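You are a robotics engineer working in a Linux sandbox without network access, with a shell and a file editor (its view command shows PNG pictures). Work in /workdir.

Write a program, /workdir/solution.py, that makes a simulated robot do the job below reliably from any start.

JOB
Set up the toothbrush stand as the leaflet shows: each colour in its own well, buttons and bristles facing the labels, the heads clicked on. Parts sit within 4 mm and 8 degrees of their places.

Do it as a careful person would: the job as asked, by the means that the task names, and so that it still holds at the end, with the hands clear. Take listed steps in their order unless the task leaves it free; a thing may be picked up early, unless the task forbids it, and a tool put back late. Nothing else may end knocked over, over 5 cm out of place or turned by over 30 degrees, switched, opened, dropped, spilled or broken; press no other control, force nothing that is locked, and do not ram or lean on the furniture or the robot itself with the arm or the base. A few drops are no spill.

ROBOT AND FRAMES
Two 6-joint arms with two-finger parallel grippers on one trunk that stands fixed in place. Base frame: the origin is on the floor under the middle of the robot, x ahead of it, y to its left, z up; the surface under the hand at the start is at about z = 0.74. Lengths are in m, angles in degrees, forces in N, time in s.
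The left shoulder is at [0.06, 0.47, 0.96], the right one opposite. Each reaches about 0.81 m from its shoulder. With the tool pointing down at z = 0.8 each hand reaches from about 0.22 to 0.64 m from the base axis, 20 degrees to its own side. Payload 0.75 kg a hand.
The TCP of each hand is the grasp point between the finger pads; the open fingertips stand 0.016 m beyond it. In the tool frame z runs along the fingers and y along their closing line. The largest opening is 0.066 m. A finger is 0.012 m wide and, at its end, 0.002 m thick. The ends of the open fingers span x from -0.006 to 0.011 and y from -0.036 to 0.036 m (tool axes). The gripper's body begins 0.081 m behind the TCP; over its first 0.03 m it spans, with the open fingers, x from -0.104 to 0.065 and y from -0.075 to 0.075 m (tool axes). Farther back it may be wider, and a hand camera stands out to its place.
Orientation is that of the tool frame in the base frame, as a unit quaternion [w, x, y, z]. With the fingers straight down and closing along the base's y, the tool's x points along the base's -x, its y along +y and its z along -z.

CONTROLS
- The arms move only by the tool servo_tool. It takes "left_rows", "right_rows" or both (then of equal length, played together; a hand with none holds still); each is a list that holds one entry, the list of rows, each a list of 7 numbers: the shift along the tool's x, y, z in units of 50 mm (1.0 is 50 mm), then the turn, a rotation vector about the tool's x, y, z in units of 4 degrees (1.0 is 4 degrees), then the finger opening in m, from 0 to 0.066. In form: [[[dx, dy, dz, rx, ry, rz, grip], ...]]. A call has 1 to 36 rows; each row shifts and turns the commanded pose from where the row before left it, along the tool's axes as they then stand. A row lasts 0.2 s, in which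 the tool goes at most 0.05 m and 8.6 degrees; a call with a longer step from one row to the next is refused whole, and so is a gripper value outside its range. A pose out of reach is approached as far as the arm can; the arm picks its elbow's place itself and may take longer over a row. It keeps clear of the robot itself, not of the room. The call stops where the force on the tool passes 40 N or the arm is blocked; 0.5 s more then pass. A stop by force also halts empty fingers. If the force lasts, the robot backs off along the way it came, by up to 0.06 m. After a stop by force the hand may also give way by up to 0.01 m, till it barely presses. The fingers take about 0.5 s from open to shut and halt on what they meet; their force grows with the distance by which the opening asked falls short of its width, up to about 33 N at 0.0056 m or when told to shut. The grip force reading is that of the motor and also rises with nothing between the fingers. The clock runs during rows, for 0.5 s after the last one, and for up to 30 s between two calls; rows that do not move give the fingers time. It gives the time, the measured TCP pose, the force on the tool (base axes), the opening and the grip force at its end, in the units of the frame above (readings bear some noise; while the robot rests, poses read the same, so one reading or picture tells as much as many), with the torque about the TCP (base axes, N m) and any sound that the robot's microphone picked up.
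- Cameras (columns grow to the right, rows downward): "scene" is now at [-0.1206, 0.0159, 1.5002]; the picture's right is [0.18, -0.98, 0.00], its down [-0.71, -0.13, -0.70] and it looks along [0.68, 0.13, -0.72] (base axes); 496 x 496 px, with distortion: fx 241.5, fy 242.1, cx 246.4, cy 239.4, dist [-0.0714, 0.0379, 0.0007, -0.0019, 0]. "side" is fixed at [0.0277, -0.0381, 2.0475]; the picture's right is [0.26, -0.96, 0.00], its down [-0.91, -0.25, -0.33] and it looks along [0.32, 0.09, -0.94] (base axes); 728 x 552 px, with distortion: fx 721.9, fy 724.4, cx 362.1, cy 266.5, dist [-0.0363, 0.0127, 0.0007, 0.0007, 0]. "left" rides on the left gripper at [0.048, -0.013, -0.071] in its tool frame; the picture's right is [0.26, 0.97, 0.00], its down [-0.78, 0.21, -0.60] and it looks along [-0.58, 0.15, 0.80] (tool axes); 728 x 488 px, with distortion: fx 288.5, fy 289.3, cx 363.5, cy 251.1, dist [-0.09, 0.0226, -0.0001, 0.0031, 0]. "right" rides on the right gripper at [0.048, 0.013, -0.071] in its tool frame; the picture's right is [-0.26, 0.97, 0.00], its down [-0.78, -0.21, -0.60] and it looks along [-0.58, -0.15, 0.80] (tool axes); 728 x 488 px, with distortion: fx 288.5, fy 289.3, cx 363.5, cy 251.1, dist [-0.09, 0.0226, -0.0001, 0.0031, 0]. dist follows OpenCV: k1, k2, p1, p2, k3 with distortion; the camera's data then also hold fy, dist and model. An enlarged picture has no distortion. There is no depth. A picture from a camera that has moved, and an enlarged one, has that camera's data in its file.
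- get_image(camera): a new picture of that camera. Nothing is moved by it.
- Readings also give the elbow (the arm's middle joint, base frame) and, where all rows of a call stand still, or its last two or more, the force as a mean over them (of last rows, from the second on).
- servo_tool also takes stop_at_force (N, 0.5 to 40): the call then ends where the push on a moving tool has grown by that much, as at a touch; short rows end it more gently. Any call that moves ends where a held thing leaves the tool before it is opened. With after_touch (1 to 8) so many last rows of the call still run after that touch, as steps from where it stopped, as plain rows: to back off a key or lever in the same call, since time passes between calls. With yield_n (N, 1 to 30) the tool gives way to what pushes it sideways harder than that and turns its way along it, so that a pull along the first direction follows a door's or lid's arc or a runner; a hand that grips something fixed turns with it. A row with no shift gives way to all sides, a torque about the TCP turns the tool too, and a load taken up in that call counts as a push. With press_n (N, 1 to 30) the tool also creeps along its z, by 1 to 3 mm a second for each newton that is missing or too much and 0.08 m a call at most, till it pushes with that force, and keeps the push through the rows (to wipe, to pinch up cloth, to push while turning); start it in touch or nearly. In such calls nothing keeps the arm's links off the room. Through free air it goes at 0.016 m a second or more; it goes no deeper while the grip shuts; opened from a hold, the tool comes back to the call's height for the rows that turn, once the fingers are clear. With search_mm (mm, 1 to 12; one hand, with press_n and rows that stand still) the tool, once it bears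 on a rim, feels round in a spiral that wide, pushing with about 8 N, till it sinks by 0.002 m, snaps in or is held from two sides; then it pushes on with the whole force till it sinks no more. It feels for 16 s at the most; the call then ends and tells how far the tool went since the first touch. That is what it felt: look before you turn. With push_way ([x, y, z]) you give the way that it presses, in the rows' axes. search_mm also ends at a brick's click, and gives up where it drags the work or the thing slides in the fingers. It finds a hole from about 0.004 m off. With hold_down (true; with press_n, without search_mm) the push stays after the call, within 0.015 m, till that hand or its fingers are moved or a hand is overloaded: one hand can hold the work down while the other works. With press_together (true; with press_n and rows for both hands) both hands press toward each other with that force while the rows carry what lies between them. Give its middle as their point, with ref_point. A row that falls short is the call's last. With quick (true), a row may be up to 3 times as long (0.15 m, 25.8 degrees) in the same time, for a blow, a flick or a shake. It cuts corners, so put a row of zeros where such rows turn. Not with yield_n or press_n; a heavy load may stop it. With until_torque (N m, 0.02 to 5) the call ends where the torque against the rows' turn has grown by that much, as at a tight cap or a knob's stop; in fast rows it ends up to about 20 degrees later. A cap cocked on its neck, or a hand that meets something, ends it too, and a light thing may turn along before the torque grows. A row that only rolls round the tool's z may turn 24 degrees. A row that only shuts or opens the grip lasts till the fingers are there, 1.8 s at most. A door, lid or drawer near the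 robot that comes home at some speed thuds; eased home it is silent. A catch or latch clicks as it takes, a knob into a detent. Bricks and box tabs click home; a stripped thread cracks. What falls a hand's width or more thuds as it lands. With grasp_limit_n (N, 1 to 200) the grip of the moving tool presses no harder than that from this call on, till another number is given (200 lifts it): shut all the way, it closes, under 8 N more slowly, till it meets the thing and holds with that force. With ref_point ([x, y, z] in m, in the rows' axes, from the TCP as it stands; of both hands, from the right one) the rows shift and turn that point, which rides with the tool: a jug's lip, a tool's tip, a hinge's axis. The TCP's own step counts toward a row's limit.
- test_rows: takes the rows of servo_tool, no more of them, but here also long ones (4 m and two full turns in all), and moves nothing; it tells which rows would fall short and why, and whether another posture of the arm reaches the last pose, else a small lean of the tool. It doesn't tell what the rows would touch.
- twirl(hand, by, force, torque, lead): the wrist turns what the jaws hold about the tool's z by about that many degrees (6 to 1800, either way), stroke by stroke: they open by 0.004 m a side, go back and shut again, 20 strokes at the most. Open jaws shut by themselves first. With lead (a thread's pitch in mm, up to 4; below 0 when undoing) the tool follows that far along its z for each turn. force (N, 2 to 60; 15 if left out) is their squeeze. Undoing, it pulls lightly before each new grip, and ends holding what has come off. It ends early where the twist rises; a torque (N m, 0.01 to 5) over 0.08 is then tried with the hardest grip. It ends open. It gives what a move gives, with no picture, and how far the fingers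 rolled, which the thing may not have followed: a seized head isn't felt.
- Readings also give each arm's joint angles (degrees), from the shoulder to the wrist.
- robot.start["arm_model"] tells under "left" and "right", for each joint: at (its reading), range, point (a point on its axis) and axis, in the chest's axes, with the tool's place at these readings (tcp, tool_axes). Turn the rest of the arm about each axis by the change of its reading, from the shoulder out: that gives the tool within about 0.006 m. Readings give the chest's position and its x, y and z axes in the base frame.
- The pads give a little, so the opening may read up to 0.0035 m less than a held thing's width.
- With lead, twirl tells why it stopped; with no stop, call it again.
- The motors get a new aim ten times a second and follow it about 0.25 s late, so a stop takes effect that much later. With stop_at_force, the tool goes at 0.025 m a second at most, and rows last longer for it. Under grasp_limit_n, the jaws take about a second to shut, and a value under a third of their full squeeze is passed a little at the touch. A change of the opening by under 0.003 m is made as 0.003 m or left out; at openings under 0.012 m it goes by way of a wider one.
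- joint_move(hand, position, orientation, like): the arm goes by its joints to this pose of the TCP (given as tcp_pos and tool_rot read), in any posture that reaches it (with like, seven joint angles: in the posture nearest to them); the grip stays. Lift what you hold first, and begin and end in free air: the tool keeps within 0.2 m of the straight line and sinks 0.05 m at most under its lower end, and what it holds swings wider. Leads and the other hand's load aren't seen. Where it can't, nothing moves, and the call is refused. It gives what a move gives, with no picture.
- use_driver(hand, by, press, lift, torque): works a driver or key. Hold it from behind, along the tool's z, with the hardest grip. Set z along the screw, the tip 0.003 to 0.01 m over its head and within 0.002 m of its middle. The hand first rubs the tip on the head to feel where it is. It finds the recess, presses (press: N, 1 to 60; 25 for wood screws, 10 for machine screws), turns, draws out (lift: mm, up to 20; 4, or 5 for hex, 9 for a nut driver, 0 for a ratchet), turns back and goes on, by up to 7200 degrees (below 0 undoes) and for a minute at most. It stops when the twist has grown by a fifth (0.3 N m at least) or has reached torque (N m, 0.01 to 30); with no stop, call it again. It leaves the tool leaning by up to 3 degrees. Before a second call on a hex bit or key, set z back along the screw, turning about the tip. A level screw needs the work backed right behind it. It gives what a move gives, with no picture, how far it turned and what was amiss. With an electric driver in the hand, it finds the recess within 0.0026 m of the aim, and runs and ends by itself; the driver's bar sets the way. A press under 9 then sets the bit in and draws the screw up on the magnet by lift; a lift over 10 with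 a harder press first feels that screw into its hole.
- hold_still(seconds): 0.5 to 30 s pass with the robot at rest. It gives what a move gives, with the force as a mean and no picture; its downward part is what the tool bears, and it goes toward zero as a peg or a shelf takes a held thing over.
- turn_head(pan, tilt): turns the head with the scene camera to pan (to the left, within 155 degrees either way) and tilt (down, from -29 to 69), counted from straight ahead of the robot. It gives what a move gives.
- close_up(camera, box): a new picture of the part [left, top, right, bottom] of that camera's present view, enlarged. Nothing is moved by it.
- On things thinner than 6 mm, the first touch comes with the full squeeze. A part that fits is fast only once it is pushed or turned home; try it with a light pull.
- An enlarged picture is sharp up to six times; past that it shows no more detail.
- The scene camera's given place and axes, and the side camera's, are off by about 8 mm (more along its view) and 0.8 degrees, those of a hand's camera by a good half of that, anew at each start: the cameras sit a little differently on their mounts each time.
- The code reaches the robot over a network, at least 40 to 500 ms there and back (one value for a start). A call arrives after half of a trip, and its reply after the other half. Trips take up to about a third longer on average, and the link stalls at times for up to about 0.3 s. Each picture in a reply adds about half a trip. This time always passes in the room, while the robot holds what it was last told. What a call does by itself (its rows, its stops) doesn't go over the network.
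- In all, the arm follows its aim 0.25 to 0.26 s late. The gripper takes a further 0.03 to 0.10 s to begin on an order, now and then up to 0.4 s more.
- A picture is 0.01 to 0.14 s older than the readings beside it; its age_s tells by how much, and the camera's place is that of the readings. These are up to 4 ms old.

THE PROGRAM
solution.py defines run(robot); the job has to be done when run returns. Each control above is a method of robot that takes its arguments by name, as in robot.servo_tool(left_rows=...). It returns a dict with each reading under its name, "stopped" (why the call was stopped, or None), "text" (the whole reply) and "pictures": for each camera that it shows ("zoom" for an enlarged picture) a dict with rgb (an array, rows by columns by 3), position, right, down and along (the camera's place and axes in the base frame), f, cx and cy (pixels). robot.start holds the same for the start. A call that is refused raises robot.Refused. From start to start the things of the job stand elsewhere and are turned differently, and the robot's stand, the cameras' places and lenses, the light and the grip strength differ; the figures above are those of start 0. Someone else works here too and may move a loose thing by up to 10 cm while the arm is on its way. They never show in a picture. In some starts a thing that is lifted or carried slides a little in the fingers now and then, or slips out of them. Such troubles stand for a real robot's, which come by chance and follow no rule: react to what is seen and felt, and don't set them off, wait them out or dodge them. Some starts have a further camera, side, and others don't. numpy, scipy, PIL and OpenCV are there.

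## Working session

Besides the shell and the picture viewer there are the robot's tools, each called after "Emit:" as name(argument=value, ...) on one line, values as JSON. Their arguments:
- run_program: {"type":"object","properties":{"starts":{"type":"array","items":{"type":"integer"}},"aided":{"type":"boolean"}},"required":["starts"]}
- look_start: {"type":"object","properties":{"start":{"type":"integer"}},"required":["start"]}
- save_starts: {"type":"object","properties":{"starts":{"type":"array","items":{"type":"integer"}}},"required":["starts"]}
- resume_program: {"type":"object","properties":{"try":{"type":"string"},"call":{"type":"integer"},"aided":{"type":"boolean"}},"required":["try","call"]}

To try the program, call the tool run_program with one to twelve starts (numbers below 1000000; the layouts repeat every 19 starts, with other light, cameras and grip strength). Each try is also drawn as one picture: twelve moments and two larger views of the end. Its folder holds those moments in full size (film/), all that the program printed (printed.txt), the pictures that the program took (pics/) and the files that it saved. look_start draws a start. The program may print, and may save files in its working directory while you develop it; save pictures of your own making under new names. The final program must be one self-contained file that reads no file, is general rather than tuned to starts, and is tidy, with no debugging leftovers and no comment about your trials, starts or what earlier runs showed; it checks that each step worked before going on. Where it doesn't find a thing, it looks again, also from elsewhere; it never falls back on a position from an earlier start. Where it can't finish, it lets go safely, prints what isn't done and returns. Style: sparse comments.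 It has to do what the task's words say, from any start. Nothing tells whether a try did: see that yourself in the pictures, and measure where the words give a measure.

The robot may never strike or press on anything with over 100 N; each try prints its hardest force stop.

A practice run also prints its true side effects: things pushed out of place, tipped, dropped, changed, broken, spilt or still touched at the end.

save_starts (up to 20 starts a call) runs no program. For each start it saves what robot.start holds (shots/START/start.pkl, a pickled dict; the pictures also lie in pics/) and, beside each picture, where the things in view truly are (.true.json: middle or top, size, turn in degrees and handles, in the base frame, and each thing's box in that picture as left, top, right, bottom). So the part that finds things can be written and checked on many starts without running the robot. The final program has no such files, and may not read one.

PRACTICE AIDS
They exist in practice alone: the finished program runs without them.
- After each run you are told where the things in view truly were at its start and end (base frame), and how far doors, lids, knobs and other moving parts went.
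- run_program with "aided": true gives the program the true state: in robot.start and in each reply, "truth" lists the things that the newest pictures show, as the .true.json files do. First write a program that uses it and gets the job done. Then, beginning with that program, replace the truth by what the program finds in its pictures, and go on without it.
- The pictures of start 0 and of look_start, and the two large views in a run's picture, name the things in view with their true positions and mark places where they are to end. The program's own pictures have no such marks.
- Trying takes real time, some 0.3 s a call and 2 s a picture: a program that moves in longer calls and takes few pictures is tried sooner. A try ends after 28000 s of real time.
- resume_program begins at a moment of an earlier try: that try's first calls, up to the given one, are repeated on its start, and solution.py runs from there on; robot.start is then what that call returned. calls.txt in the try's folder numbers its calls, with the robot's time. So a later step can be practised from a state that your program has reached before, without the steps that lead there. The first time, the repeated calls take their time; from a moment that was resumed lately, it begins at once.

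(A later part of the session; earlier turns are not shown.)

```bash
cd /workdir && cat src/g_plan.py src/h_search.py
```

```text
# ---------------------------------------------------------------- planning grips

TILTS, AZIMUTHS = np.arange(0, 76, 5), np.arange(0, 360, 5)
# For each kind: height of the grip (mm), reach of the fingertips past the axis (mm), squeeze (N), best tilt.
GRIPS = {"timer": (74, 8, 14, 25), "handle": (138, 9, 200, 20), "ring": (0, 4.3, 12, 15),
         "head": (14, 7, 200, 45), "hood": (70, 8, 10, 35)}
FACING = ("handle", "head")
PLAY, HOVER, RELAY_COST = 14 * MM, 15 * MM, 5.0

Move = namedtuple("Move", "cost part arm grip seat T")


class Grips:
    """All the ways to hold a part, by tilt and azimuth: the tool's pose in the part's frame."""

    def __init__(self, part):
        height, reach, self.squeeze, best = GRIPS[part.kind]
        tilt, radius = TILTS[:, None] + 0.0 * AZIMUTHS, RADIUS[part.kind]
        sin, cos = np.sin(np.radians(tilt)), np.maximum(np.cos(np.radians(tilt)), 0.01)
        height = np.maximum(height, 2 + 4.6 * sin + reach * cos)
        self.pad = np.array([3.5, 0, 15.35 - reach]) * MM
        self.poses = shift(z=height * MM) @ slant(AZIMUTHS, tilt) @ shift(*-self.pad)
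        clear = np.minimum((radius + 12) / np.maximum(sin, 0.01), (HEIGHT[part.kind] - height + 12) / cos)
        self.backs = self.poses @ shift(z=-(clear + reach) * MM)
        self.width = 2 * radius * MM
        self.cost = ((tilt - best) / 32) ** 2
        if part.kind == "head":  # its stem has eight flats, and rolls if it is held by a corner
            self.cost[:, AZIMUTHS % 45 > 0] = np.inf


class Station:
    """A place where a part is taken up or put down, and what each grip costs there."""

    def __init__(self, cell, part, pose, lift, solids):
        self.cell, self.part, self.solids = cell, part, solids
        self.grips, self.joints, self.costs = Grips(part), {}, {}
        tools = pose @ self.grips.poses
        for arm in cell.arms:
            q = arm.solve(np.array([tools, pose @ self.grips.backs, shift(z=lift) @ tools]))
            cost = strain(q[0]) + 0.5 * strain(q[1:]).max(0)
            for failed in (tool for user, tool in cell.shunned if user is arm):
                cost += 7 * np.exp(-(((tools - failed) / [0.5, 0.5, 0.5, 0.03]) ** 2).sum((-1, -2)))
            smooth = (abs(q - q[0]) < 50).all((0, -1)) & (abs(tools[..., 2, 1]) < 0.1)
            self.joints[arm], self.costs[arm] = q, np.where(reachable(q).all(0) & smooth, cost, np.inf)

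    def check_room(self, margin=3 * MM):
        for arm, cost in self.costs.items():
            good = np.isfinite(cost)
            if good.any():
                at, back, up = self.joints[arm][:, good]
                balls = arm.balls(np.array([at, (at + back) / 2, back, (at + up) / 2, up]), self.grips.width + PLAY)
                body = balls[..., 2 * len(FINGER):, :]
                gap = np.minimum(clearance(balls, self.solids), headroom(body)).min(0)
                cost[good] += np.where(gap > margin, (np.maximum(16 * MM - gap, 0) / (6 * MM)) ** 2, np.inf)
        return self

    def cheapest(self):
        return min((cost + self.grips.cost).min(initial=99) for cost in self.costs.values())


def source_of(cell, part, solids=None):
    """The station where a part is now; in a hand, it has just the one grip."""
    solids = cell.solids(cell.stack(part)) if solids is None else solids
    station = Station(cell, part, part.pose, part.lift, solids)
    for arm in cell.arms:
        if arm.part is part:
            for cost in station.costs.values():
                cost[:] = np.inf
            station.costs[arm][arm.hold] = 0
            return station
    return station.check_room()


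class Seat:
    """Where one of these parts goes on its host, and the heights above that at which it has to find its way in."""

    def __init__(self, parts, host, position, *gates):
        self.parts, self.host, self.T = parts, host, shift(*np.array(position) * MM)
        self.gates, self.entry = [gate * MM for gate in gates], gates[0] * MM
        self.part, self.good = None, False

    @property
    def pose(self):
        return self.host.pose @ self.T

    def solids(self):
        return self.parts[0].solids(self.pose)

    def holds(self, part):
        offset = place(inv(self.pose) @ part.pose)
        return norm(offset[:2]) < 3 * MM and offset[2] < self.entry - 5 * MM

    def station(self, cell, part, more=()):
        beneath = cell.stack(self.host) if self.host in cell.handles else []
        return Station(cell, part, self.pose, self.entry + HOVER, cell.solids([part, *beneath]) + list(more))


def turns(fixed, free, arm):
    """For each yaw of the free station, the cost of the best grip that serves both, with that grip's index."""
    steps = np.arange(len(AZIMUTHS))
    turned = np.moveaxis(free.costs[arm][:, (steps[:, None] + steps) % len(steps)], 1, 0)
    total = (fixed.grips.cost + fixed.costs[arm] + turned).reshape(len(steps), -1)
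    return total.min(1), total.argmin(1)


def spots(cell, part, more):
    """Free places on the table to put a part down on, with a cost for being near other things."""
    points = np.array([(x, y, TABLE) for x in np.arange(0.285, 0.6, 0.04) for y in np.arange(-0.3, 0.5, 0.04)])
    gaps = distance(points + 5 * MM * Z, cell.solids([part]) + list(more), 0.09)
    return [(Seat([part], cell.table, point / MM, 0), ((0.09 - gap) / 0.04) ** 2)
            for point, gap in zip(points, gaps) if gap > 0.035]


def plan_move(cell, part, seat, aside=False, more=()):
    """The next move of a part: into its seat, or to a spot on the table from which it gets there better."""
    source, target = source_of(cell, part), seat.station(cell, part).check_room()
    facing = part.kind in FACING

    def best(goal, station, extra):
        moves = []
        for arm in cell.arms:
            cost, grip = turns(source, station, arm)
            k = (cost + extra).argmin()
            moves.append(Move((cost + extra)[k], part, arm, divmod(grip[k], len(AZIMUTHS)), goal,
                              goal.T @ turn(2, AZIMUTHS[k])))
        return min(moves, key=lambda move: move.cost)

    def relay(spot, extra, station):
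        onward = np.min([turns(target, station, arm)[0] for arm in cell.arms], 0).clip(max=60)
        return best(spot, station, (onward if facing else onward.min()) + extra + RELAY_COST)

    move = best(seat, target, np.where(aside | (facing & (AZIMUTHS > 0)), np.inf, 0))
    if move.cost > source.cheapest() + target.cheapest() + RELAY_COST:
        places = [(spot, extra, spot.station(cell, part, more)) for spot, extra in spots(cell, part, more)]
        hopes = np.array([relay(*option).cost for option in places])
        for i in np.argsort(hopes)[:40]:
            if hopes[i] < move.cost:
                places[i][2].check_room()
                move = min(move, relay(*places[i]), key=lambda option: option.cost)
    return move


def next_seat(cell, seats):
    """The seat to fill first, so that it does not bar the way to the others."""
    costs = {}

    def cost(seat, filled):
        if (seat, filled) not in costs:
            more = [solid for other in filled for solid in other.solids()]
            costs[seat, filled] = seat.station(cell, seat.parts[0], more).check_room().cheapest()
        return costs[seat, filled]

    return min(itertools.permutations(seats),
               key=lambda order: sum(cost(seat, frozenset(order[:i])) for i, seat in enumerate(order)))[0]


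# ---------------------------------------------------------------- finding things

WORKTOP = (0.15, 0.85), (-0.5, 0.76)
STRIPS = (-0.5, -0.06), (-0.06, 0.34), (0.34, 0.76)
IN_SEAT = spread(np.array([1.5, 1.5, 7]), np.array([2, 2, 10]))
PEG_LIFT = 25 * MM
# For each kind: the step of the search (mm), the yaws to try, its paint, and points (mm) that show that paint.
SEARCH = {
    "leaflet": (12, range(-125, -54, 4), "light", [(x, -96 + 0.53 * z, z) for x in (-200, 200) for z in (9, 130, 250)]),
    "stand": (5, range(0, 360, 6), "light", [(x, y, 26) for x in (-104, -52, 0, 52, 104) for y in (-8, 28)]),
    "block": (4, range(0, 180, 6), "wood", [(x, y, 10) for x in (-62, -22, 22, 62) for y in (-14, 14)]),
    "handle": (2.5, [0], None, [(0, 0, z) for z in (45, 55, 65, 75, 85)]),
    "timer": (2.5, [0], "orange", [(0, 0, z) for z in (6, 12, 76, 82)]),
    "ring": (2, [0], None, [(x, y, 8) for x in (-6.5, 6.5) for y in (-6.5, 6.5)]),
    "head": (2, range(0, 360, 45), "light", [(0, 0, z) for z in (6, 14, 22, 30)]),
    "hood": (2.5, [0], "clear", [(0, 0, z) for z in (15, 30, 45, 60, 75)]),
}


def table_grid(step):
    x, y = np.meshgrid(*(np.arange(*span, step) for span in WORKTOP))
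    return np.c_[x.ravel(), y.ravel(), np.full(x.size, TABLE)]


GRID = table_grid(0.02)


def around(points, pad, height):
    """Corners of the space over the table round these points."""
    low, high = np.min(points, 0)[:2] - pad, np.max(points, 0)[:2] + pad
    return np.array(list(itertools.product(*zip(low, high), (TABLE, TABLE + height))))


def on_table(pose, mm, degrees):
    """Covariance of a thing that can slide, turn and roll on the table."""
    up = np.outer(pose[2, :3], pose[2, :3])
    cov = spread(0.1, 0.05) if pose[2, 2] > 0.9 else spread(0.5, 1)
    cov[:3, :3] += (mm * MM) ** 2 * (np.eye(3) - up)
    cov[3:, 3:] += np.radians(degrees) ** 2 * (up + np.outer(Z, Z)) / 2
    return cov


def bearings(thing):
    """The ways a thing may stand on the table, and those it may lie in once it has strayed."""
    ways = list(turn(2, np.array(SEARCH[thing.kind][1], float)))
    if thing.strayed and thing.kind in RADIUS:
        for roll in (0, 90, 180, 270) if thing.kind == "head" else (0,):
            lying = shift(z=RADIUS[thing.kind] * MM) @ turn(1, 90) @ turn(2, roll) @ shift(z=-thing.height / 2)
            ways += list(turn(2, np.arange(0, 360, min(0.8 / thing.height, 20))) @ lying)
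    return ways


def unlike(directions):
    """Dislike of views from these directions."""
    return lambda ways: 4 * np.max([np.zeros(len(ways)), *(ways @ way for way in directions)], 0) ** 6


def way_to(camera, thing):
    return unit(place(camera.pose) - apply(thing.pose, Z * thing.height / 2))


class Search(Cell):
    def __init__(self, robot):
        super().__init__(robot)
        self.doubt, self.refuted, self.labels = {}, [], np.zeros((3, 3))
        for thing in self.things:
            self.wonder(thing)

    def wonder(self, thing):
        """Starts a search: for each place on the table, how likely the thing is there."""
        reach = np.min([norm((GRID - place(arm.mount))[:, :2]) for arm in self.arms], 0)
        self.doubt[thing] = np.where((reach < 0.75) & (GRID[:, 0] < 0.72), 0.1, 0.02)
        if thing.strayed:
            self.doubt[thing] += 3 * np.exp(-(norm((GRID - place(thing.pose))[:, :2]) / 0.13) ** 2)

    def lose(self, thing):
        self.refuted.append((thing.kind, place(thing.pose)))
        thing.put(self.table, thing.pose, 0)
        thing.found, thing.faced, thing.strayed = False, thing.kind != "handle", True
        self.wonder(thing)
        for head in self.heads:
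            if thing is self.block and head.parent is thing:
                self.lose(head)

    def unexplained(self, picture, but=()):
        """The pixels that show neither an arm nor a known thing."""
        mask, view = np.zeros(picture.size[::-1], np.uint8), inv(picture.camera.pose)
        mask[3:-3, 3:-3] = 1
        out = spokes(np.radians(np.arange(15, 360, 30)))
        for T, size in self.solids(but)[1:]:
            section = np.sign(out) * size[:3] + out * (size[3] + 2 * MM)
            points = apply(view @ T, np.vstack([section + way * Z * (size[2] + 2 * MM) for way in (-1, 1)]))
            if points[:, 2].min() > 0.02:
                cv2.fillConvexPoly(mask, cv2.convexHull(picture.pixels(points).astype(np.int32)), 0)
        balls = self.screens(picture.camera)[1]
        for centre, radius in zip(apply(view, balls[:, :3]), balls[:, 3]):
            if centre[2] > max(0.3 * norm(centre), radius):
                size = int(picture.f * radius / centre[2]) + 4
                cv2.circle(mask, picture.pixels(centre).astype(int).tolist(), size, 0, -1)
        return mask > 0

    def vacant(self, grid):
        """Which places on the table are neither taken nor behind the leaflet."""
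        x, y, _ = apply(inv(self.leaflet.pose), grid).T
        behind = self.leaflet.known & (abs(x) < 0.21) & (y > -0.1)
        return ~behind & (distance(grid + 4 * MM * Z, self.solids(), 0.02) > 4 * MM)

    def scan(self, picture, thing):
        """Poses on the table at which the picture looks like the thing, as (score, pose)."""
        step, _, paint, marks = SEARCH[thing.kind]
        view, grid = inv(picture.camera.pose), table_grid(step * MM)
        grid = grid[picture.holds(picture.pixels(apply(view, grid)))]
        grid = grid[self.vacant(grid)]
        for kind, position in self.refuted:
            if kind == thing.kind and picture.camera is self.camera:
                grid = grid[norm(grid - position) > 15 * MM]
        if not len(grid):
            return []
        free = self.unexplained(picture, [self.leaflet] * (thing.kind in ("handle", "timer")))
        table = np.median(picture.at(picture.image, apply(view, grid[::7])), 0)
        painted = (picture.image - table) @ PAINT[paint or thing.colour] / table.mean()
        painted = free & (painted > (0.028 if paint == "clear" else 0.15))
        found, seen = [], apply(view, grid)
        for bearing in bearings(thing):
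            offsets = apply(bearing, np.array(marks) * MM) @ view[:3, :3].T
            likely = grid[picture.at(painted, seen[:, None] + offsets).mean(1) > 0.45]
            patches = np.round(likely[:, :2] / 0.07) @ [1, 100]
            for patch in np.unique(patches):
                places = likely[patches == patch]
                centre = places.mean(0)
                T = view @ shift(*centre) @ bearing
                rows = thing.outline(place(inv(T)))
                rows = rows[RANDOM.permutation(len(rows))[:70]]
                points = apply(T, rows[:, :3]) + ((places - centre) @ view[:3, :3].T)[:, None]
                blur = 0.6 * step * MM * picture.f / norm(place(T))
                shown = picture.evidence(picture.pixels(points), picture.normals(T, rows)[1], rows, blur)
                counted = picture.at(free, points)
                scores = (shown * counted).sum(1) / np.maximum(counted.sum(1), 0.65 * len(rows))
                found.append((scores.max(), shift(*places[scores.argmax()]) @ bearing))
        return found

    def find(self, thing, pictures):
        """Notes the thing where one of these pictures shows it on the table."""
        guesses = [(score, pose, picture) for picture in pictures
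                   for score, pose in self.scan(picture, thing) if score > 0.42]
        before, best, step = thing.pose, (0, None, None), SEARCH[thing.kind][0]
        for score, pose, picture in sorted(guesses, key=lambda guess: -guess[0])[:6]:
            thing.put(self.table, pose, 0)
            cov = on_table(pose, 0.7 * step, 5) + spread(0.5, 0.7)
            ray = unit(apply(inv(pose), place(picture.camera.pose)))
            cov[:3, :3] += np.outer(ray, ray) * (12 * MM) ** 2
            thing.found = True
            fit = Fit(picture, self.viewer(picture, thing), inv(picture.camera.pose) @ pose, cov)
            thing.found = False
            if fit.quality > 0.65 and fit.count > 16:
                best = max(best, (fit.quality + 0.5 * score, pose, fit), key=lambda option: option[0])
        _, pose, fit = best
        if fit is None:
            thing.put(self.table, before, 0)
        else:
            thing.rest(self.table, pose, on_table(pose, 40, 15), on_table(pose, 6, 12))
            fit.tell(self.belief, self.belief.relate(fit.picture.camera, thing)[1])

    def find_heads(self, camera):
        """Notes the heads that stand on the block's pegs."""
        picture = self.photo(camera, around(self.block.corners(), 0.01, 0.085))
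        for peg in shift(np.array(PEGS) * MM, 0, BLOCK_TOP * MM):
            missing = [head for head in self.heads if not head.found]
            if not missing or any(head.parent is self.block and norm(place(head.T - peg)) < 0.02 for head in self.heads):
                continue
            head, before = missing[0], missing[0].pose
            head.rest(self.block, peg, 0, IN_SEAT, PEG_LIFT)
            angle = self.front(picture, head)[0]
            square = abs(wrap(2 * angle)) < 40
            angle = 180 * round(angle / 180) if square else angle
            head.put(self.block, peg @ turn(2, angle), spread(np.array([0.5, 0.5, 0.2]), [0.3, 0.3, 1 if square else 6]))
            if not self.measure(picture, head):
                head.put(self.table, before, 0)
                head.found = False

    def front(self, picture, part):
        """The turn that brings a handle's button or a head's bristles to where the picture shows them,
        by how much that beats the other turns, and by how much it beats none."""
        start, faced, scores, angles = part.T, part.faced, [], np.arange(0, 360, 6)
        part.faced = True
        for angle in angles:
            part.T = start @ turn(2, angle)
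            T = inv(picture.camera.pose) @ part.pose
            rows = self.viewer(picture, part)(T)
            uv, normal, _ = picture.normals(T, rows)
            scores.append((picture.evidence(uv, normal, rows, 0.8 * MM * picture.f / norm(place(T))) - 0.3).sum())
        part.T, part.faced = start, faced
        return wrap(angles[np.argmax(scores)]), max(scores) - np.median(scores), max(scores) - scores[0]

    def turn_about(self, part, angle):
        A, slot, P = adjoint(turn(2, -angle)), part.slot, self.belief.P
        part.T = part.T @ turn(2, angle)
        P[slot] = A @ P[slot]
        P[:, slot] = P[:, slot] @ A.T
        part.slack = A @ part.slack @ A.T
        part.loosen(spread(0, 5 * Z))

    def view_button(self, handle, side, tried=()):
        """Brings a hand's camera before this side of a handle."""
        points = apply(handle.pose, np.array([(x, 0, z) for x in (-10, 10) for z in (85, 110, 140)]) * MM)
        return self.peer(self.free_arms(), points, lambda ways: unlike(tried)(ways) + 7 * (1 - ways @ side), but=[handle])

    def face(self, handle):
        """Finds a handle's button, looking from one side after the other."""
        side, tried = -X if lean(handle.pose) < 45 else Z, []
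        for attempt in range(6):
            camera = self.view_button(handle, side, tried)
            picture = self.photo(camera, handle.corners())
            if not self.measure(picture, handle):
                raise Lost(handle)
            angle, gain, _ = self.front(picture, handle)
            if gain > 6:
                self.turn_about(handle, angle)
                handle.faced = bool(gain > 10 or attempt > 0)
                if handle.faced and self.measure(picture, handle):
                    return
                handle.faced, side = False, -handle.pose[:3, 1]
            else:
                tried.append(way_to(camera, handle))
                side = -0.3 * np.mean(tried, 0) * [1, 1, 0]
        raise Setback(f"the {handle.name} does not show its button")

    def comb(self, pictures):
        """Searches these pictures for whatever is missing."""
        for thing in self.things:
            if thing is self.heads[0] and self.block.found and not all(head.found for head in self.heads):
                self.find_heads(pictures[0].camera)
            if not thing.found and (thing.kind != "head" or thing.strayed):
                self.find(thing, pictures)
        for picture in pictures:
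            points = apply(inv(picture.camera.pose), GRID + 5 * MM * Z)
            seen = picture.holds(picture.pixels(points)) & picture.at(self.unexplained(picture), points)
            seen &= in_sight(place(picture.camera.pose), GRID + 5 * MM * Z, [TRUNK], np.empty((0, 4)))
            for doubt in self.doubt.values():
                doubt[seen] *= 0.3 if picture.camera is self.camera else 0.1

    def seek(self, things, looks=8):
        """Looks for the missing ones of these things: from the head, then with the hands where they may be hidden."""
        if all(thing.found for thing in things):
            return
        self.comb([self.photo(self.camera, around([(0.19, y0), (0.76, y1)], 0, 0.19)) for y0, y1 in STRIPS])
        near, tried = norm(GRID[:, None, :2] - GRID[:, :2]) < 0.09, []
        for _ in range(looks):
            missing = [thing for thing in things if not thing.found]
            if not missing:
                break
            doubt = self.doubt[missing[0]] * self.vacant(GRID)
            patch = near[(near @ doubt ** 2).argmax()]
            places = GRID[patch & (doubt >= 0.5 * doubt[patch].max())] + 5 * MM * Z
            camera = self.peer(self.free_arms(), places, unlike(tried[-1:]), near=0.28, floor=CRUISE)
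            tried.append(unit(place(camera.pose) - places.mean(0)))
            self.comb([self.photo(camera, around(places, 0.05, missing[0].height))])
            self.doubt[missing[0]][patch] *= 0.5
        self.withdraw()

    def absent(self, picture, thing):
        fits = (self.fit(picture, thing, thing.slack * share)[0] for share in (0.03, 0.3))
        return all(len(fit.rows) >= 20 and fit.quality < 0.5 for fit in fits)

    def loose_things(self):
        return [thing for thing in self.things[1:] if thing.found and thing.parent is self.table]

    def patrol(self):
        """Checks from the head that what stands on the table is still there."""
        things = self.loose_things()
        picture = self.photo(self.camera, np.vstack([thing.corners() for thing in things]))
        for thing in things:
            if self.absent(picture, thing) and self.absent(self.photo(self.camera, thing.corners()), thing):
                self.lose(thing)

    def read_labels(self, picture):
        marks = [[(x + dx, y, LABEL_Z) for dx in range(-18, 19, 3) for y in (-32, -27, -22)] for x in WELLS[:3]]
        points = apply(inv(picture.camera.pose) @ self.stand.pose, np.array(marks) * MM)
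        self.labels += picture.at(picture.image, points).mean(1) @ np.array([PAINT[c] for c in COLOURS]).T

    def calibrate(self, arm):
        """Learns how an arm and its camera truly stand, from its fingers and from views of the stand."""
        tried, good, fingers = [], 0, 0
        while (good < 3 or not fingers) and len(tried) < 7:
            arm.opening = 0.04 + 0.012 * (len(tried) % 2)
            camera = self.peer([arm], self.stand.corners(), unlike(tried), near=0.42 - 0.05 * good,
                               floor=CRUISE + (0.02 if good else 0.05))
            tried.append(way_to(camera, self.stand))
            fingers += fingers < 2 and self.calibrate_fingers(arm)
            picture = self.photo(camera, around(self.stand.corners(), 0.005 if good else 0.04, 0.03))
            if self.measure(picture, self.stand):
                good += 1
                self.read_labels(picture)
                picture = self.photo(camera, around(self.stand.corners(), 0.2, 0.1))
                for thing in self.loose_things()[1:]:
                    self.measure(picture, thing)
                self.comb([picture])
        self.withdraw()
        if not good:
            raise Lost(self.stand)
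        arm.calibrated = True
```

```bash
cd /workdir && cat src/i_hands.py src/j_job.py dev.py
```

```text
# ---------------------------------------------------------------- taking and putting

class Hands(Search):
    def confirm(self, arm, part, wide):
        """Measures the part, and what stands near it, from the hand that is about to take it."""
        points = around(part.corners(), 0.08, part.height) if wide else part.corners()
        picture = self.photo(arm.camera, points)
        for thing in self.loose_things() * wide:
            if thing is not part and distance(place(part.pose), thing.solids(), 0.2) < 0.12:
                if self.measure(picture, thing) is False:
                    raise Lost(thing)
        seen = self.measure(picture, part)
        if part.kind in FACING and not wide:
            angle, gain, lead = self.front(picture, part)
            if abs(angle) > 15 and min(gain, lead) > 7:
                self.turn_about(part, angle)
                self.measure(picture, part)
                raise Setback(f"the {part.name} faces another way")
        if seen is False or not (seen or wide):
            raise Lost(part)

    def take(self, move):
        arm, part, grips = move.arm, move.part, Grips(move.part)
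        hold, back = grips.poses[move.grip], grips.backs[move.grip]
        arm.opening = grips.width + PLAY
        afar = arm.solve(shift(z=0.03) @ part.pose @ back @ shift(z=-0.06))
        if reachable(afar) and self.room(arm, afar, self.solids()) > 0.015:
            self.travel(arm, afar)
            self.confirm(arm, part, True)
        self.travel(arm, arm.solve(part.pose @ back))
        self.confirm(arm, part, False)
        solids = self.solids(self.stack(part))
        if self.room(arm, arm.solve(part.pose @ hold), solids) < 0:
            raise Setback(f"the {part.name} is too close to something")
        arm.glide(part.pose @ back)
        arm.glide(part.pose @ hold)
        arm.settle(part.pose @ hold, grips.pad, 0.9 * MM, 1.2 * MM)
        arm.grip(0, grasp_limit_n=grips.squeeze)
        arm.hold, arm.retreat = move.grip, inv(hold) @ back
        if abs(arm.width - grips.width + 1.3 * MM) > 2.5 * MM:
            self.let_go(arm, part)
            raise Lost(part)
        T, A, lift = inv(arm.tool.pose) @ part.pose, adjoint(hold @ shift(*grips.pad)), part.lift
        T = shift(y=-apply(T @ hold, grips.pad)[1]) @ T
        if part.parent is not self.table:
            part.parent.loosen(part.parent.slack * 0.05)
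        part.rest(arm.tool, T, A @ spread(np.array([1.5, 0.3, 1]), np.array([1.5, 2.5, 1.5])) @ A.T,
                  A @ spread(np.array([4, 0.3, 4]), np.array([3, 10, 3])) @ A.T)
        arm.part = part
        if not move.seat.holds(part):
            arm.line(shift(z=lift) @ arm.tool.pose)

    def let_go(self, arm, part):
        arm.part, arm.claims = None, []
        arm.grip(Grips(part).width + PLAY)
        arm.line(arm.tool.pose @ arm.retreat)

    def beneath(self, seat, part):
        """What shows where the seat is; what lies inside a hood does not show truly."""
        if seat.host not in self.handles:
            return [seat.host] * (seat.host is self.stand)
        rim = part.pose[2, 3] if part.kind == "hood" else np.inf
        return [thing for thing in self.stack(seat.host)
                if thing is seat.host or thing is not part and thing.pose[2, 3] + thing.height < rim]

    def sight(self, arm, seat, camera):
        """Measures the held part against its seat, from its own hand and from the other, whose camera it gives."""
        part = arm.part
        things = [*self.beneath(seat, part), part]
        box = np.array(list(itertools.product((-0.03, 0.03), (-0.03, 0.03), (-0.025, 0.015))))
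        near = np.vstack([place(part.pose) + box, apply(seat.pose, Z * seat.gates[-1]) + box / 2])
        points, own = np.vstack([near, part.corners()]), unit(place(arm.camera.pose - part.pose))
        first = self.look(arm.camera, things, points)
        camera = camera or self.peer([self.other(arm)], near, lambda ways: 3 * (ways @ own) ** 2, but=things)
        second = self.look(camera, things, points)
        if seat.host is not self.table and True not in first[:-1] + second[:-1]:
            if self.look(camera, [self.stand]) == [False]:
                raise Lost(self.stand)
        if not (first[-1] or second[-1]):
            raise Setback(f"the {part.name} is not in the hand as it should be")
        return camera

    def insert(self, arm, seat, T):
        """Lowers the held part into its seat, gate by gate, and gives the camera that watches it."""
        part, host, camera = arm.part, seat.host, None
        end = HEAD_TRAVEL if part.kind == "head" and host is not self.table else -0.5 * MM

        def above(height):
            return shift(z=height) @ host.pose @ T @ inv(part.T)

        def offset():
            return inv(host.pose @ T) @ part.pose

        def sinks(gate, floor):
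            start = max(offset()[2, 3], floor + MM)
            for height in np.linspace(start, floor, 2 + int((start - floor) / 0.02))[1:]:
                arm.line(above(height), 0.008)
                if offset()[2, 3] > height + 3 * MM:
                    arm.line(above(height - 4 * MM), 0.008)
                if offset()[2, 3] > max(height + 4 * MM, gate - 4 * MM):
                    return False
            return True

        def seated():
            self.look(arm.camera, [part])
            return norm(offset()[:2, 3]) < 3.5 * MM and offset()[2, 3] < end + 4 * MM and lean(offset()) < 5

        if seat.holds(part) and sinks(end, end) and seated():
            return self.camera
        gates = list(seat.gates)
        for _ in range(len(gates) + 5):
            gate = gates[0]
            if offset()[2, 3] < gate + 8 * MM and norm(offset()[:2, 3]) < 0.02:
                arm.line(shift(z=gate + HOVER - offset()[2, 3]) @ arm.tool.pose)
                host.loosen(host.slack * 0.01 if host is not self.table else 0)
            if gate == seat.entry:
                self.travel(arm, arm.solve(above(gate + HOVER)))
                arm.claims = arm.solve(np.array([above(0), above(0) @ arm.retreat]))
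            part.loosen(part.slack * 0.01)
            camera = self.sight(arm, seat, camera)
            arm.glide(above(gate + 10 * MM))
            arm.creep(above(gate + np.linspace(10, 3, 4) * MM), True)
            arm.settle(above(gate + 3 * MM), place(part.T), 0.8 * MM, 2.5 * MM)
            arm.creep(above(np.arange(gate + 3 * MM, max(gate - 6 * MM, end), -2 * MM)), False)
            if len(gates) > 1:
                gates = gates[sinks(gate, gates[1] + HOVER):]
            elif sinks(gate, end) and seated():
                return camera
        arm.line(shift(z=seat.entry + HOVER - offset()[2, 3]) @ arm.tool.pose)
        raise Setback(f"the {part.name} does not go in")

    def click_on(self, arm, seat, T):
        """Presses the held head straight down, harder and harder, till it clicks."""
        part, trim = arm.part, np.zeros(6)
        self.clicked = False

        def level():
            return shift(z=(part.pose - seat.pose)[2, 3]) @ seat.host.pose @ T @ inv(part.T)

        for force in (*range(3, 28, 3), 28, 30, 32):
            pushed = arm.push(level(), place(part.T), force, trim)
            trim += 0.6 * (arm.solve(level()) - arm.q)
            if self.clicked or not pushed:
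                break
        arm.push(level(), place(part.T), 0, 0)

    def put(self, move):
        """Puts the held part where the move says, lets go and measures how it sits."""
        arm, part, seat, T = move.arm, move.part, move.seat, move.T
        if seat.host in self.handles and part.kind == "head":
            T = T @ turn(2, np.clip(wrap(yaw(self.stand.pose) - yaw(seat.host.pose)), -2, 2))
        camera = self.insert(arm, seat, T)
        if seat.host in self.handles and part.kind == "head":
            self.click_on(arm, seat, T)
        held = inv(seat.pose) @ part.pose
        if seat.host is self.table:
            T = seat.T @ shift(*held[:2, 3]) @ turn(2, yaw(held))
            part.rest(self.table, T, on_table(T, 2, 2), on_table(T, 6, 12))
        else:
            seat.host.loosen(seat.host.slack * 0.01)
            part.rest(seat.host, seat.T @ turn(2, yaw(held)), spread(np.array([0.4, 0.4, 0.5]), np.array([0.5, 0.5, 1.5])),
                      IN_SEAT, seat.entry + HOVER)
        self.let_go(arm, part)
        things = [*self.beneath(seat, part), part]
        seen = self.look(arm.camera, things)[-1]
        if part.kind == "handle":
            self.withdraw()
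            camera = self.view_button(part, -part.pose[:3, 1])
        if not (self.look(camera, things)[-1] or seen):
            raise Lost(part)


# ---------------------------------------------------------------- the job

PATIENCE = 30


class Job(Hands):
    def __init__(self, robot):
        super().__init__(robot)
        self.stages, self.errand, self.cleared = [], None, set()

    def rise(self):
        for arm in self.arms:
            up = shift(z=max(1.12 - arm.tool.pose[2, 3], 0)) @ arm.tool.pose
            arm.line(shift(*place(arm.mount - up) * [0.15, 0.15, 0]) @ up, 0.03)

    def survey(self):
        """Finds the things, calibrates the arms and lays out the seats in the leaflet's order."""
        self.withdraw()
        if not self.leaflet.found:
            self.find(self.leaflet, [self.photo(self.camera, around([(0.19, -0.4), (0.9, 0.6)], 0, 0.19))])
        self.need([self.stand])
        for arm in self.arms:
            if not arm.calibrated:
                self.calibrate(arm)
        self.seek(self.things)
        wells = max(itertools.permutations(range(3)), key=lambda order: self.labels[order, range(3)].sum())
        self.stages = [
            [Seat([self.timer], self.stand, (WELLS[3], WELL_Y, TIMER_FLOOR), STAND_TOP - TIMER_FLOOR)],
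            [Seat([handle], self.stand, (WELLS[well], WELL_Y, WELL_FLOOR), STAND_TOP - WELL_FLOOR)
             for handle, well in zip(self.handles, wells)],
            [Seat([ring], handle, (0, 0, SHOULDER), SHAFT_TIP - SHOULDER, COLLAR - SHOULDER)
             for ring, handle in zip(self.rings, self.handles)],
            [Seat(self.heads, handle, (0, 0, HEAD_SEAT), SHAFT_TIP - HEAD_SEAT) for handle in self.handles],
            [Seat(self.hoods, handle, (0, 0, SHOULDER), HEAD_SEAT + HEIGHT["head"] + 1 - SHOULDER, HEIGHT["ring"])
             for handle in self.handles],
        ]

    def seats(self):
        return [seat for stage in self.stages for seat in stage]

    def need(self, things):
        """Makes sure that one of these things is known."""
        if not any(thing.found for thing in things):
            for thing in things:
                self.wonder(thing)
            self.seek(things)
        if not any(thing.found for thing in things):
            raise Missing(f"no {things[0].name} was found")
        return [thing for thing in things if thing.found]

    def sits_right(self, seat, part):
        offset = inv(seat.T) @ part.T
        askew = abs(wrap(yaw(part.pose) - yaw(self.stand.pose))) if part.kind in FACING else 0
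        return norm(offset[:2, 3]) < 3.5 * MM and abs(offset[2, 3]) < 2.5 * MM and lean(offset) < 5 and askew < 5

    def make_way(self):
        """A move that brings a part out from behind the stand before the handles wall it in, if one is needed."""
        full = [solid for seat in self.stages[1]
                for solid in seat.solids() + self.hoods[0].solids(seat.pose @ shift(z=SHOULDER * MM))]
        for part in self.rings + self.hoods:
            if part.found and part not in self.cleared:
                now, later = (source_of(self, part, self.solids([part, *self.handles]) + more).cheapest()
                              for more in ([], full))
                if later > max(now + 5, 12):
                    seat = next(seat for seat in self.seats() if part in seat.parts)
                    return part, seat, True, full
                self.cleared.add(part)
        return None

    def unblock(self, part):
        """A move that takes away the nearest neighbour of a part that cannot be gripped."""
        others = [other for other in self.parts if other is not part and other in self.loose_things()]
        for other in sorted(others, key=lambda other: norm(place(other.pose - part.pose)))[:2]:
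            seat = next(seat for seat in self.seats() if other in seat.parts)
            if norm(place(other.pose - part.pose)) < 0.15 and np.isfinite(plan_move(self, other, seat, True).cost):
                return other, seat, True, ()
        raise Setback(f"the {part.name} cannot be gripped")

    def next_move(self):
        """Plans the next move in the leaflet's order."""
        if len(self.free_arms()) < 2:
            return plan_move(self, *self.errand)
        seats = next([seat for seat in stage if not seat.part] for stage in self.stages
                     if not all(seat.part for seat in stage))
        self.errand = self.make_way() if seats == self.stages[1] else None
        if self.errand:
            self.cleared.add(self.errand[0])
            return plan_move(self, *self.errand)
        begun = [(seat, [part]) for seat in seats for part in seat.parts if part.found and part.parent is seat.host]
        seat, parts = begun[0] if begun else (next_seat(self, seats), None)
        parts = parts or self.need([part for part in seat.parts if part.parent in (self.table, self.block)])
        for part in parts:
            if not part.faced:
                self.face(part)
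                self.withdraw()
        move = min((plan_move(self, part, seat) for part in parts), key=lambda option: option.cost)
        self.errand = (move.part, seat, False, ()) if np.isfinite(move.cost) else self.unblock(move.part)
        return move if np.isfinite(move.cost) else plan_move(self, *self.errand)

    def advance(self):
        self.withdraw()
        self.patrol()
        self.seek([thing for thing in self.things if thing.strayed and self.doubt[thing].max() > 1])
        self.need([self.stand])
        move = self.next_move()
        arm, part, seat = move.arm, move.part, move.seat
        if not np.isfinite(move.cost):
            raise Setback(f"there is no way to move the {part.name}")
        hold = Grips(part).poses[move.grip]
        try:
            if arm.part is None:
                tool = part.pose @ hold
                self.take(move)
            tool = seat.host.pose @ move.T @ hold
            self.put(move)
        except Setback as trouble:
            if not isinstance(trouble, Lost):
                self.shunned.append((arm, tool))
            raise
        if seat.host is not self.table:
            part.tries += 1
            seat.good = self.sits_right(seat, part)
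            if seat.good or part.tries > 2:
                seat.part = part

    def work(self):
        self.rise()
        setbacks = 0
        while setbacks < PATIENCE and not (self.stages and all(seat.part for seat in self.seats())):
            try:
                self.advance() if self.stages else self.survey()
            except (Setback, self.robot.Refused) as trouble:
                print("Setback:", trouble)
                setbacks += PATIENCE / 3 if isinstance(trouble, Missing) else 1
                if isinstance(trouble, Lost):
                    self.lose(trouble.thing)

    def finish(self):
        """Leaves both hands empty and clear, and tells what is not done."""
        for arm in self.arms:
            if arm.part is not None:
                arm.line(shift(z=min(TABLE + HOVER - arm.part.corners()[:, 2].min(), 0)) @ arm.tool.pose, stop_at_force=8)
                self.let_go(arm, arm.part)
        try:
            self.withdraw()
        except Setback:
            self.rise()
        left = [f"{seat.parts[0].name} on the {seat.host.name}" for seat in self.seats() if not seat.good]
        print("Not done: " + ", ".join(left) if left else "Done." if self.stages else "Not done: anything.")


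def run(robot):
    job = Job(robot)
    try:
        job.work()
    finally:
        job.finish()

# ================================================================ development only
import pickle, time, traceback, builtins
np.set_printoptions(precision=1, suppress=True, linewidth=200)
LOGFILE = open('log.txt', 'w') if 'OFFLINE' not in globals() else None
def say(*a):
    builtins.print(*a, file=LOGFILE, flush=True)
def print(*a):
    builtins.print(*a)
    if LOGFILE: say(*a)
SHOTS = []
def overlay(picture):
    if not hasattr(picture, 'draw'):
        picture.draw = np.clip(picture.image * 1.25, 0, 255).astype(np.uint8); picture.lines = 0
    return picture.draw
FITS = []; LAST = []
_fit = Cell.fit
def dev_fit(self, picture, thing, slack=0):
    fit, H = _fit(self, picture, thing, slack); LAST.append(fit); return fit, H
Cell.fit = dev_fit
_tell = Fit.tell
def dev_tell(self, belief, H): self.told = True; LAST.append(self); _tell(self, belief, H)
Fit.tell = dev_tell
def draw(cell, picture, thing, fit, k):
    if hasattr(fit, 'miss') and LOGFILE:
        im = overlay(picture); uv = picture.pixels(apply(fit.T, fit.rows[:, :3]))
        for p, m in zip(uv, fit.miss): cv2.circle(im, tuple(int(v) for v in p * 8), 11, (0, 255, 0) if abs(m) < 1.2 else (255, 0, 0), -1, cv2.LINE_AA, 3)
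        picture.lines += 1
        cv2.putText(im, f'{picture.file} {picture.camera.name} {thing.name} q{fit.quality:.2f} n{len(fit.rows)} s{fit.surprise:.0f} k{k}', (3, 16 + 14 * picture.lines), 0, .5, (255, 255, 0), 1)
        cv2.imwrite(f'o{picture.file:03d}.jpg', im[..., ::-1], [cv2.IMWRITE_JPEG_QUALITY, 80])
def err(cell, thing):
    e = true_error(cell, thing); return '' if e is None else f' true{e}'
_measure = Cell.measure
def dev_measure(self, picture, thing):
    LAST.clear(); before = thing.pose; r = _measure(self, picture, thing); k = ([i for i, f in enumerate(LAST) if hasattr(f, 'told')] + [0])[0]; fit = LAST[k]
    draw(self, picture, thing, fit, k)
    if len(fit.rows) >= 14:
        say(f"    m {picture.file} {picture.camera.name} {thing.name}: { {True: '', False: 'NO ', None: 'UNSURE '}[r]}q{fit.quality:.2f} s{fit.surprise:.0f} n{len(fit.rows)}" + f" LOOSE{k}" * (k > 0) + f" d{norm((thing.pose - before)[:3, 3]) * 1e3:.1f}" + err(self, thing))
    return r
Cell.measure = dev_measure
_find = Search.find
def dev_find(self, thing, pictures):
    LAST.clear(); t0 = time.process_time(); _find(self, thing, pictures)
    if thing.found: draw(self, LAST[-1].picture, thing, LAST[-1], 9)
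    say(f'    f {pictures[0].file} {pictures[0].camera.name} {thing.name}:', f'q{LAST[-1].quality:.2f} n{len(LAST[-1].rows)} at {thing.pose[:3, 3] * 1e3} lean {lean(thing.pose):.0f}' + err(self, thing) if thing.found else 'missing', f'{time.process_time() - t0:.0f}s')
Search.find = dev_find
_front = Search.front
def dev_front(self, picture, part):
    r = _front(self, picture, part); say('    front', picture.file, part.name, np.array(r)); return r
Search.front = dev_front
_lose = Search.lose
def dev_lose(self, thing):
    print('  LOSE', thing.name, 'call', self.robot.n, 'pic', self.robot.photos - 1); _lose(self, thing)
Search.lose = dev_lose
def dev6(T):
    v = log(T); return np.r_[v[:3] * 1e3, np.degrees(v[3:])]
def traced(cls, name):
    inner = getattr(cls, name)
    def f(self, *a, **k):
        r = inner(self, *a, **k); cell = self.cell; seat = getattr(cell, 'aiming', None)
        if seat is not None and self.part is not None:
            d = dev6(inv(seat[0].host.pose @ seat[1]) @ self.part.pose)
            say('      ', name, d.round(1), *([a[2], np.array(cell.robot.last[self.side + '_force']), a[3]] if name == 'push' else []))
        return r
    setattr(cls, name, f)
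for _n in ('line', 'settle', 'push', 'creep'): traced(Arm, _n)
TRACE = []
_lead = Arm.lead
def dev_lead(self, q):
    self.want = q; return _lead(self, q)
Arm.lead = dev_lead
_drive = Arm.drive
def dev_drive(self, control, **k):
    import sys; q0 = self.q
    try: return _drive(self, control, **k)
    finally:
        f = sys._getframe(1); names = []
        while f and len(names) < 5: names.append(f.f_code.co_name); f = f.f_back
        r = self.cell.robot
        TRACE.append(dict(n=r.n, t=r.time, side=self.side, control=control, by=names, q0=q0, q=self.q, aim=self.aim, want=getattr(self, 'want', None), way=self.way.copy(), learnt=self.learnt.copy(), force=r.last.get(self.side + '_force'), width=self.width, part=self.part and self.part.name))
Arm.drive = dev_drive
_insert = Hands.insert
def dev_insert(self, arm, seat, T):
    self.aiming = seat, T; return _insert(self, arm, seat, T)
Hands.insert = dev_insert
_take = Hands.take
def dev_take(self, move):
    self.aiming = None; say(f'TAKE {move.part.name} {move.arm.side} tilt {TILTS[move.grip[0]]} cost {move.cost:.1f} call {self.robot.n} t {self.robot.time:.0f}', 'RELAY' * (move.seat.host is self.table)); _take(self, move); say('    width', move.arm.width)
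Hands.take = dev_take
_put = Hands.put
def dev_put(self, move):
    _put(self, move); part = move.part; self.aiming = None
    say('  PUT', part.name, dev6(inv(move.T) @ part.T), f'askew {wrap(yaw(part.pose) - yaw(self.stand.pose)):.1f}' * (part.kind in FACING), err(self, part), 'click' * (part.kind == 'head' and self.clicked))
Hands.put = dev_put
_advance = Job.advance
def dev_advance(self):
    checkpoint(self); _advance(self)
Job.advance = dev_advance
class Saver(pickle.Pickler):
    def reducer_override(self, obj):
        if type(obj).__name__ in globals() and type(obj) is globals()[type(obj).__name__] and not isinstance(obj, Rotation):
            return getattr, (Maker, type(obj).__name__), obj.__dict__
        return NotImplemented
    def persistent_id(self, obj): return 'maker' if obj is Maker else None
class _Maker:
    def __getattr__(self, name): return object.__new__(globals()[name])
Maker = _Maker()
class Loader(pickle.Unpickler):
    def persistent_load(self, pid): return Maker
def checkpoint(cell):
    if not LOGFILE: return
    robot, cell.robot, cell.aiming = cell.robot, None, None
    try:
        with open(f'state{robot.n:04d}.pkl', 'wb') as f: Saver(f).dump((cell, robot.truth, robot.n))
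    except Exception as e: print('checkpoint failed', e)
    finally: cell.robot = robot
def restore(path, robot):
    cell, truth, n = Loader(open(path, 'rb')).load(); cell.robot = robot; robot.n = n; robot.truth = truth; cell.rise = lambda: None; return cell
class Spy:
    def __init__(s, robot): s._r = robot; s.start = robot.start; s.Refused = robot.Refused; s.n = s.photos = 0; s.truth = robot.start.get('truth', []); s.time = 0
    def __getattr__(s, name):
        def f(**kw):
            try: r = getattr(s._r, name)(**kw)
            except s.Refused as e: say('  REFUSED', s.n, name, str(e)[:200]); raise
            s.n += 1; s.photos += name == 'close_up'; s.last = r; s.time = r.get('time_s', s.time)
            if r.get('truth'): s.truth = r['truth']
            if r.get('stopped'): print('  STOP', s.n, r['stopped'][:150])
            odd = [l for l in r['text'].split('\n') if not l.startswith(('left', 'right', 'chest', 'head', 'time_s', 'stopped', 'stops so far'))]
            if odd and (name != 'close_up' or 'heard' in r['text']): say('  TEXT', s.n, [l[:160] for l in odd])
            return r
        return f
_photo = Cell.photo
def dev_photo(self, camera, points):
    p = _photo(self, camera, points); p.file = self.robot.photos - 1; return p
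Cell.photo = dev_photo
TRUE_NAME = dict(stand='toothbrush stand', leaflet='toothbrush stand leaflet', block='peg block', timer='sand timer', head='brush head', hood='brush hood', handle='%s brush handle', ring='%s ring')
def true_poses(truth, thing):
    name = TRUE_NAME[thing.kind] % thing.colour if thing.colour else TRUE_NAME[thing.kind]
    return [shift(*t['centre'][:2], t['foot_top_z'][0]) @ turn(2, t['yaw']) @ shift(y=.001 * (thing.kind == 'head')) for t in truth if t['name'] == name]
def true_error(cell, thing):
    c = true_poses(cell.robot.truth, thing)
    if not c: return None
    T = min(c, key=lambda T: norm(T[:3, 3] - thing.pose[:3, 3]))
    return np.r_[(thing.pose[:3, 3] - T[:3, 3]) * 1e3, wrap(yaw(thing.pose) - yaw(T)) * (thing.kind in ('stand', 'block', 'head', 'handle'))].round(1)
def seed(cell, truth):
    for thing in cell.things:
        c = true_poses(truth, thing); k = [t for t in cell.things if t.name == thing.name].index(thing)
        if k < len(c):
            thing.rest(cell.table, c[k], spread(np.array([3, 3, .2]), np.array([.05, .05, 1.5])), on_table(c[k], 6, 12)); thing.faced = True
        else: print('not in truth', thing.name)
def sd(cell, a, b):
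    T, H = cell.belief.relate(a, b); s = np.sqrt(np.diag(H @ cell.belief.P @ H.T)); return np.r_[s[:3] * 1e3, np.degrees(s[3:])]
def run(robot):
    cell = restore(RESUME, Spy(robot)) if 'RESUME' in globals() else Job(Spy(robot)); t0 = time.time()
    try:
        if 'experiment' in globals(): experiment(cell)
        else: cell.work(); cell.finish()
    except Exception: print(traceback.format_exc()[-1500:])
    finally: pickle.dump(TRACE, open('trace.pkl', 'wb')); print('real', round(time.time() - t0), 'cpu', round(time.process_time()), 'calls', cell.robot.n, 'pics', cell.robot.photos, 'sim', round(cell.robot.time))
```

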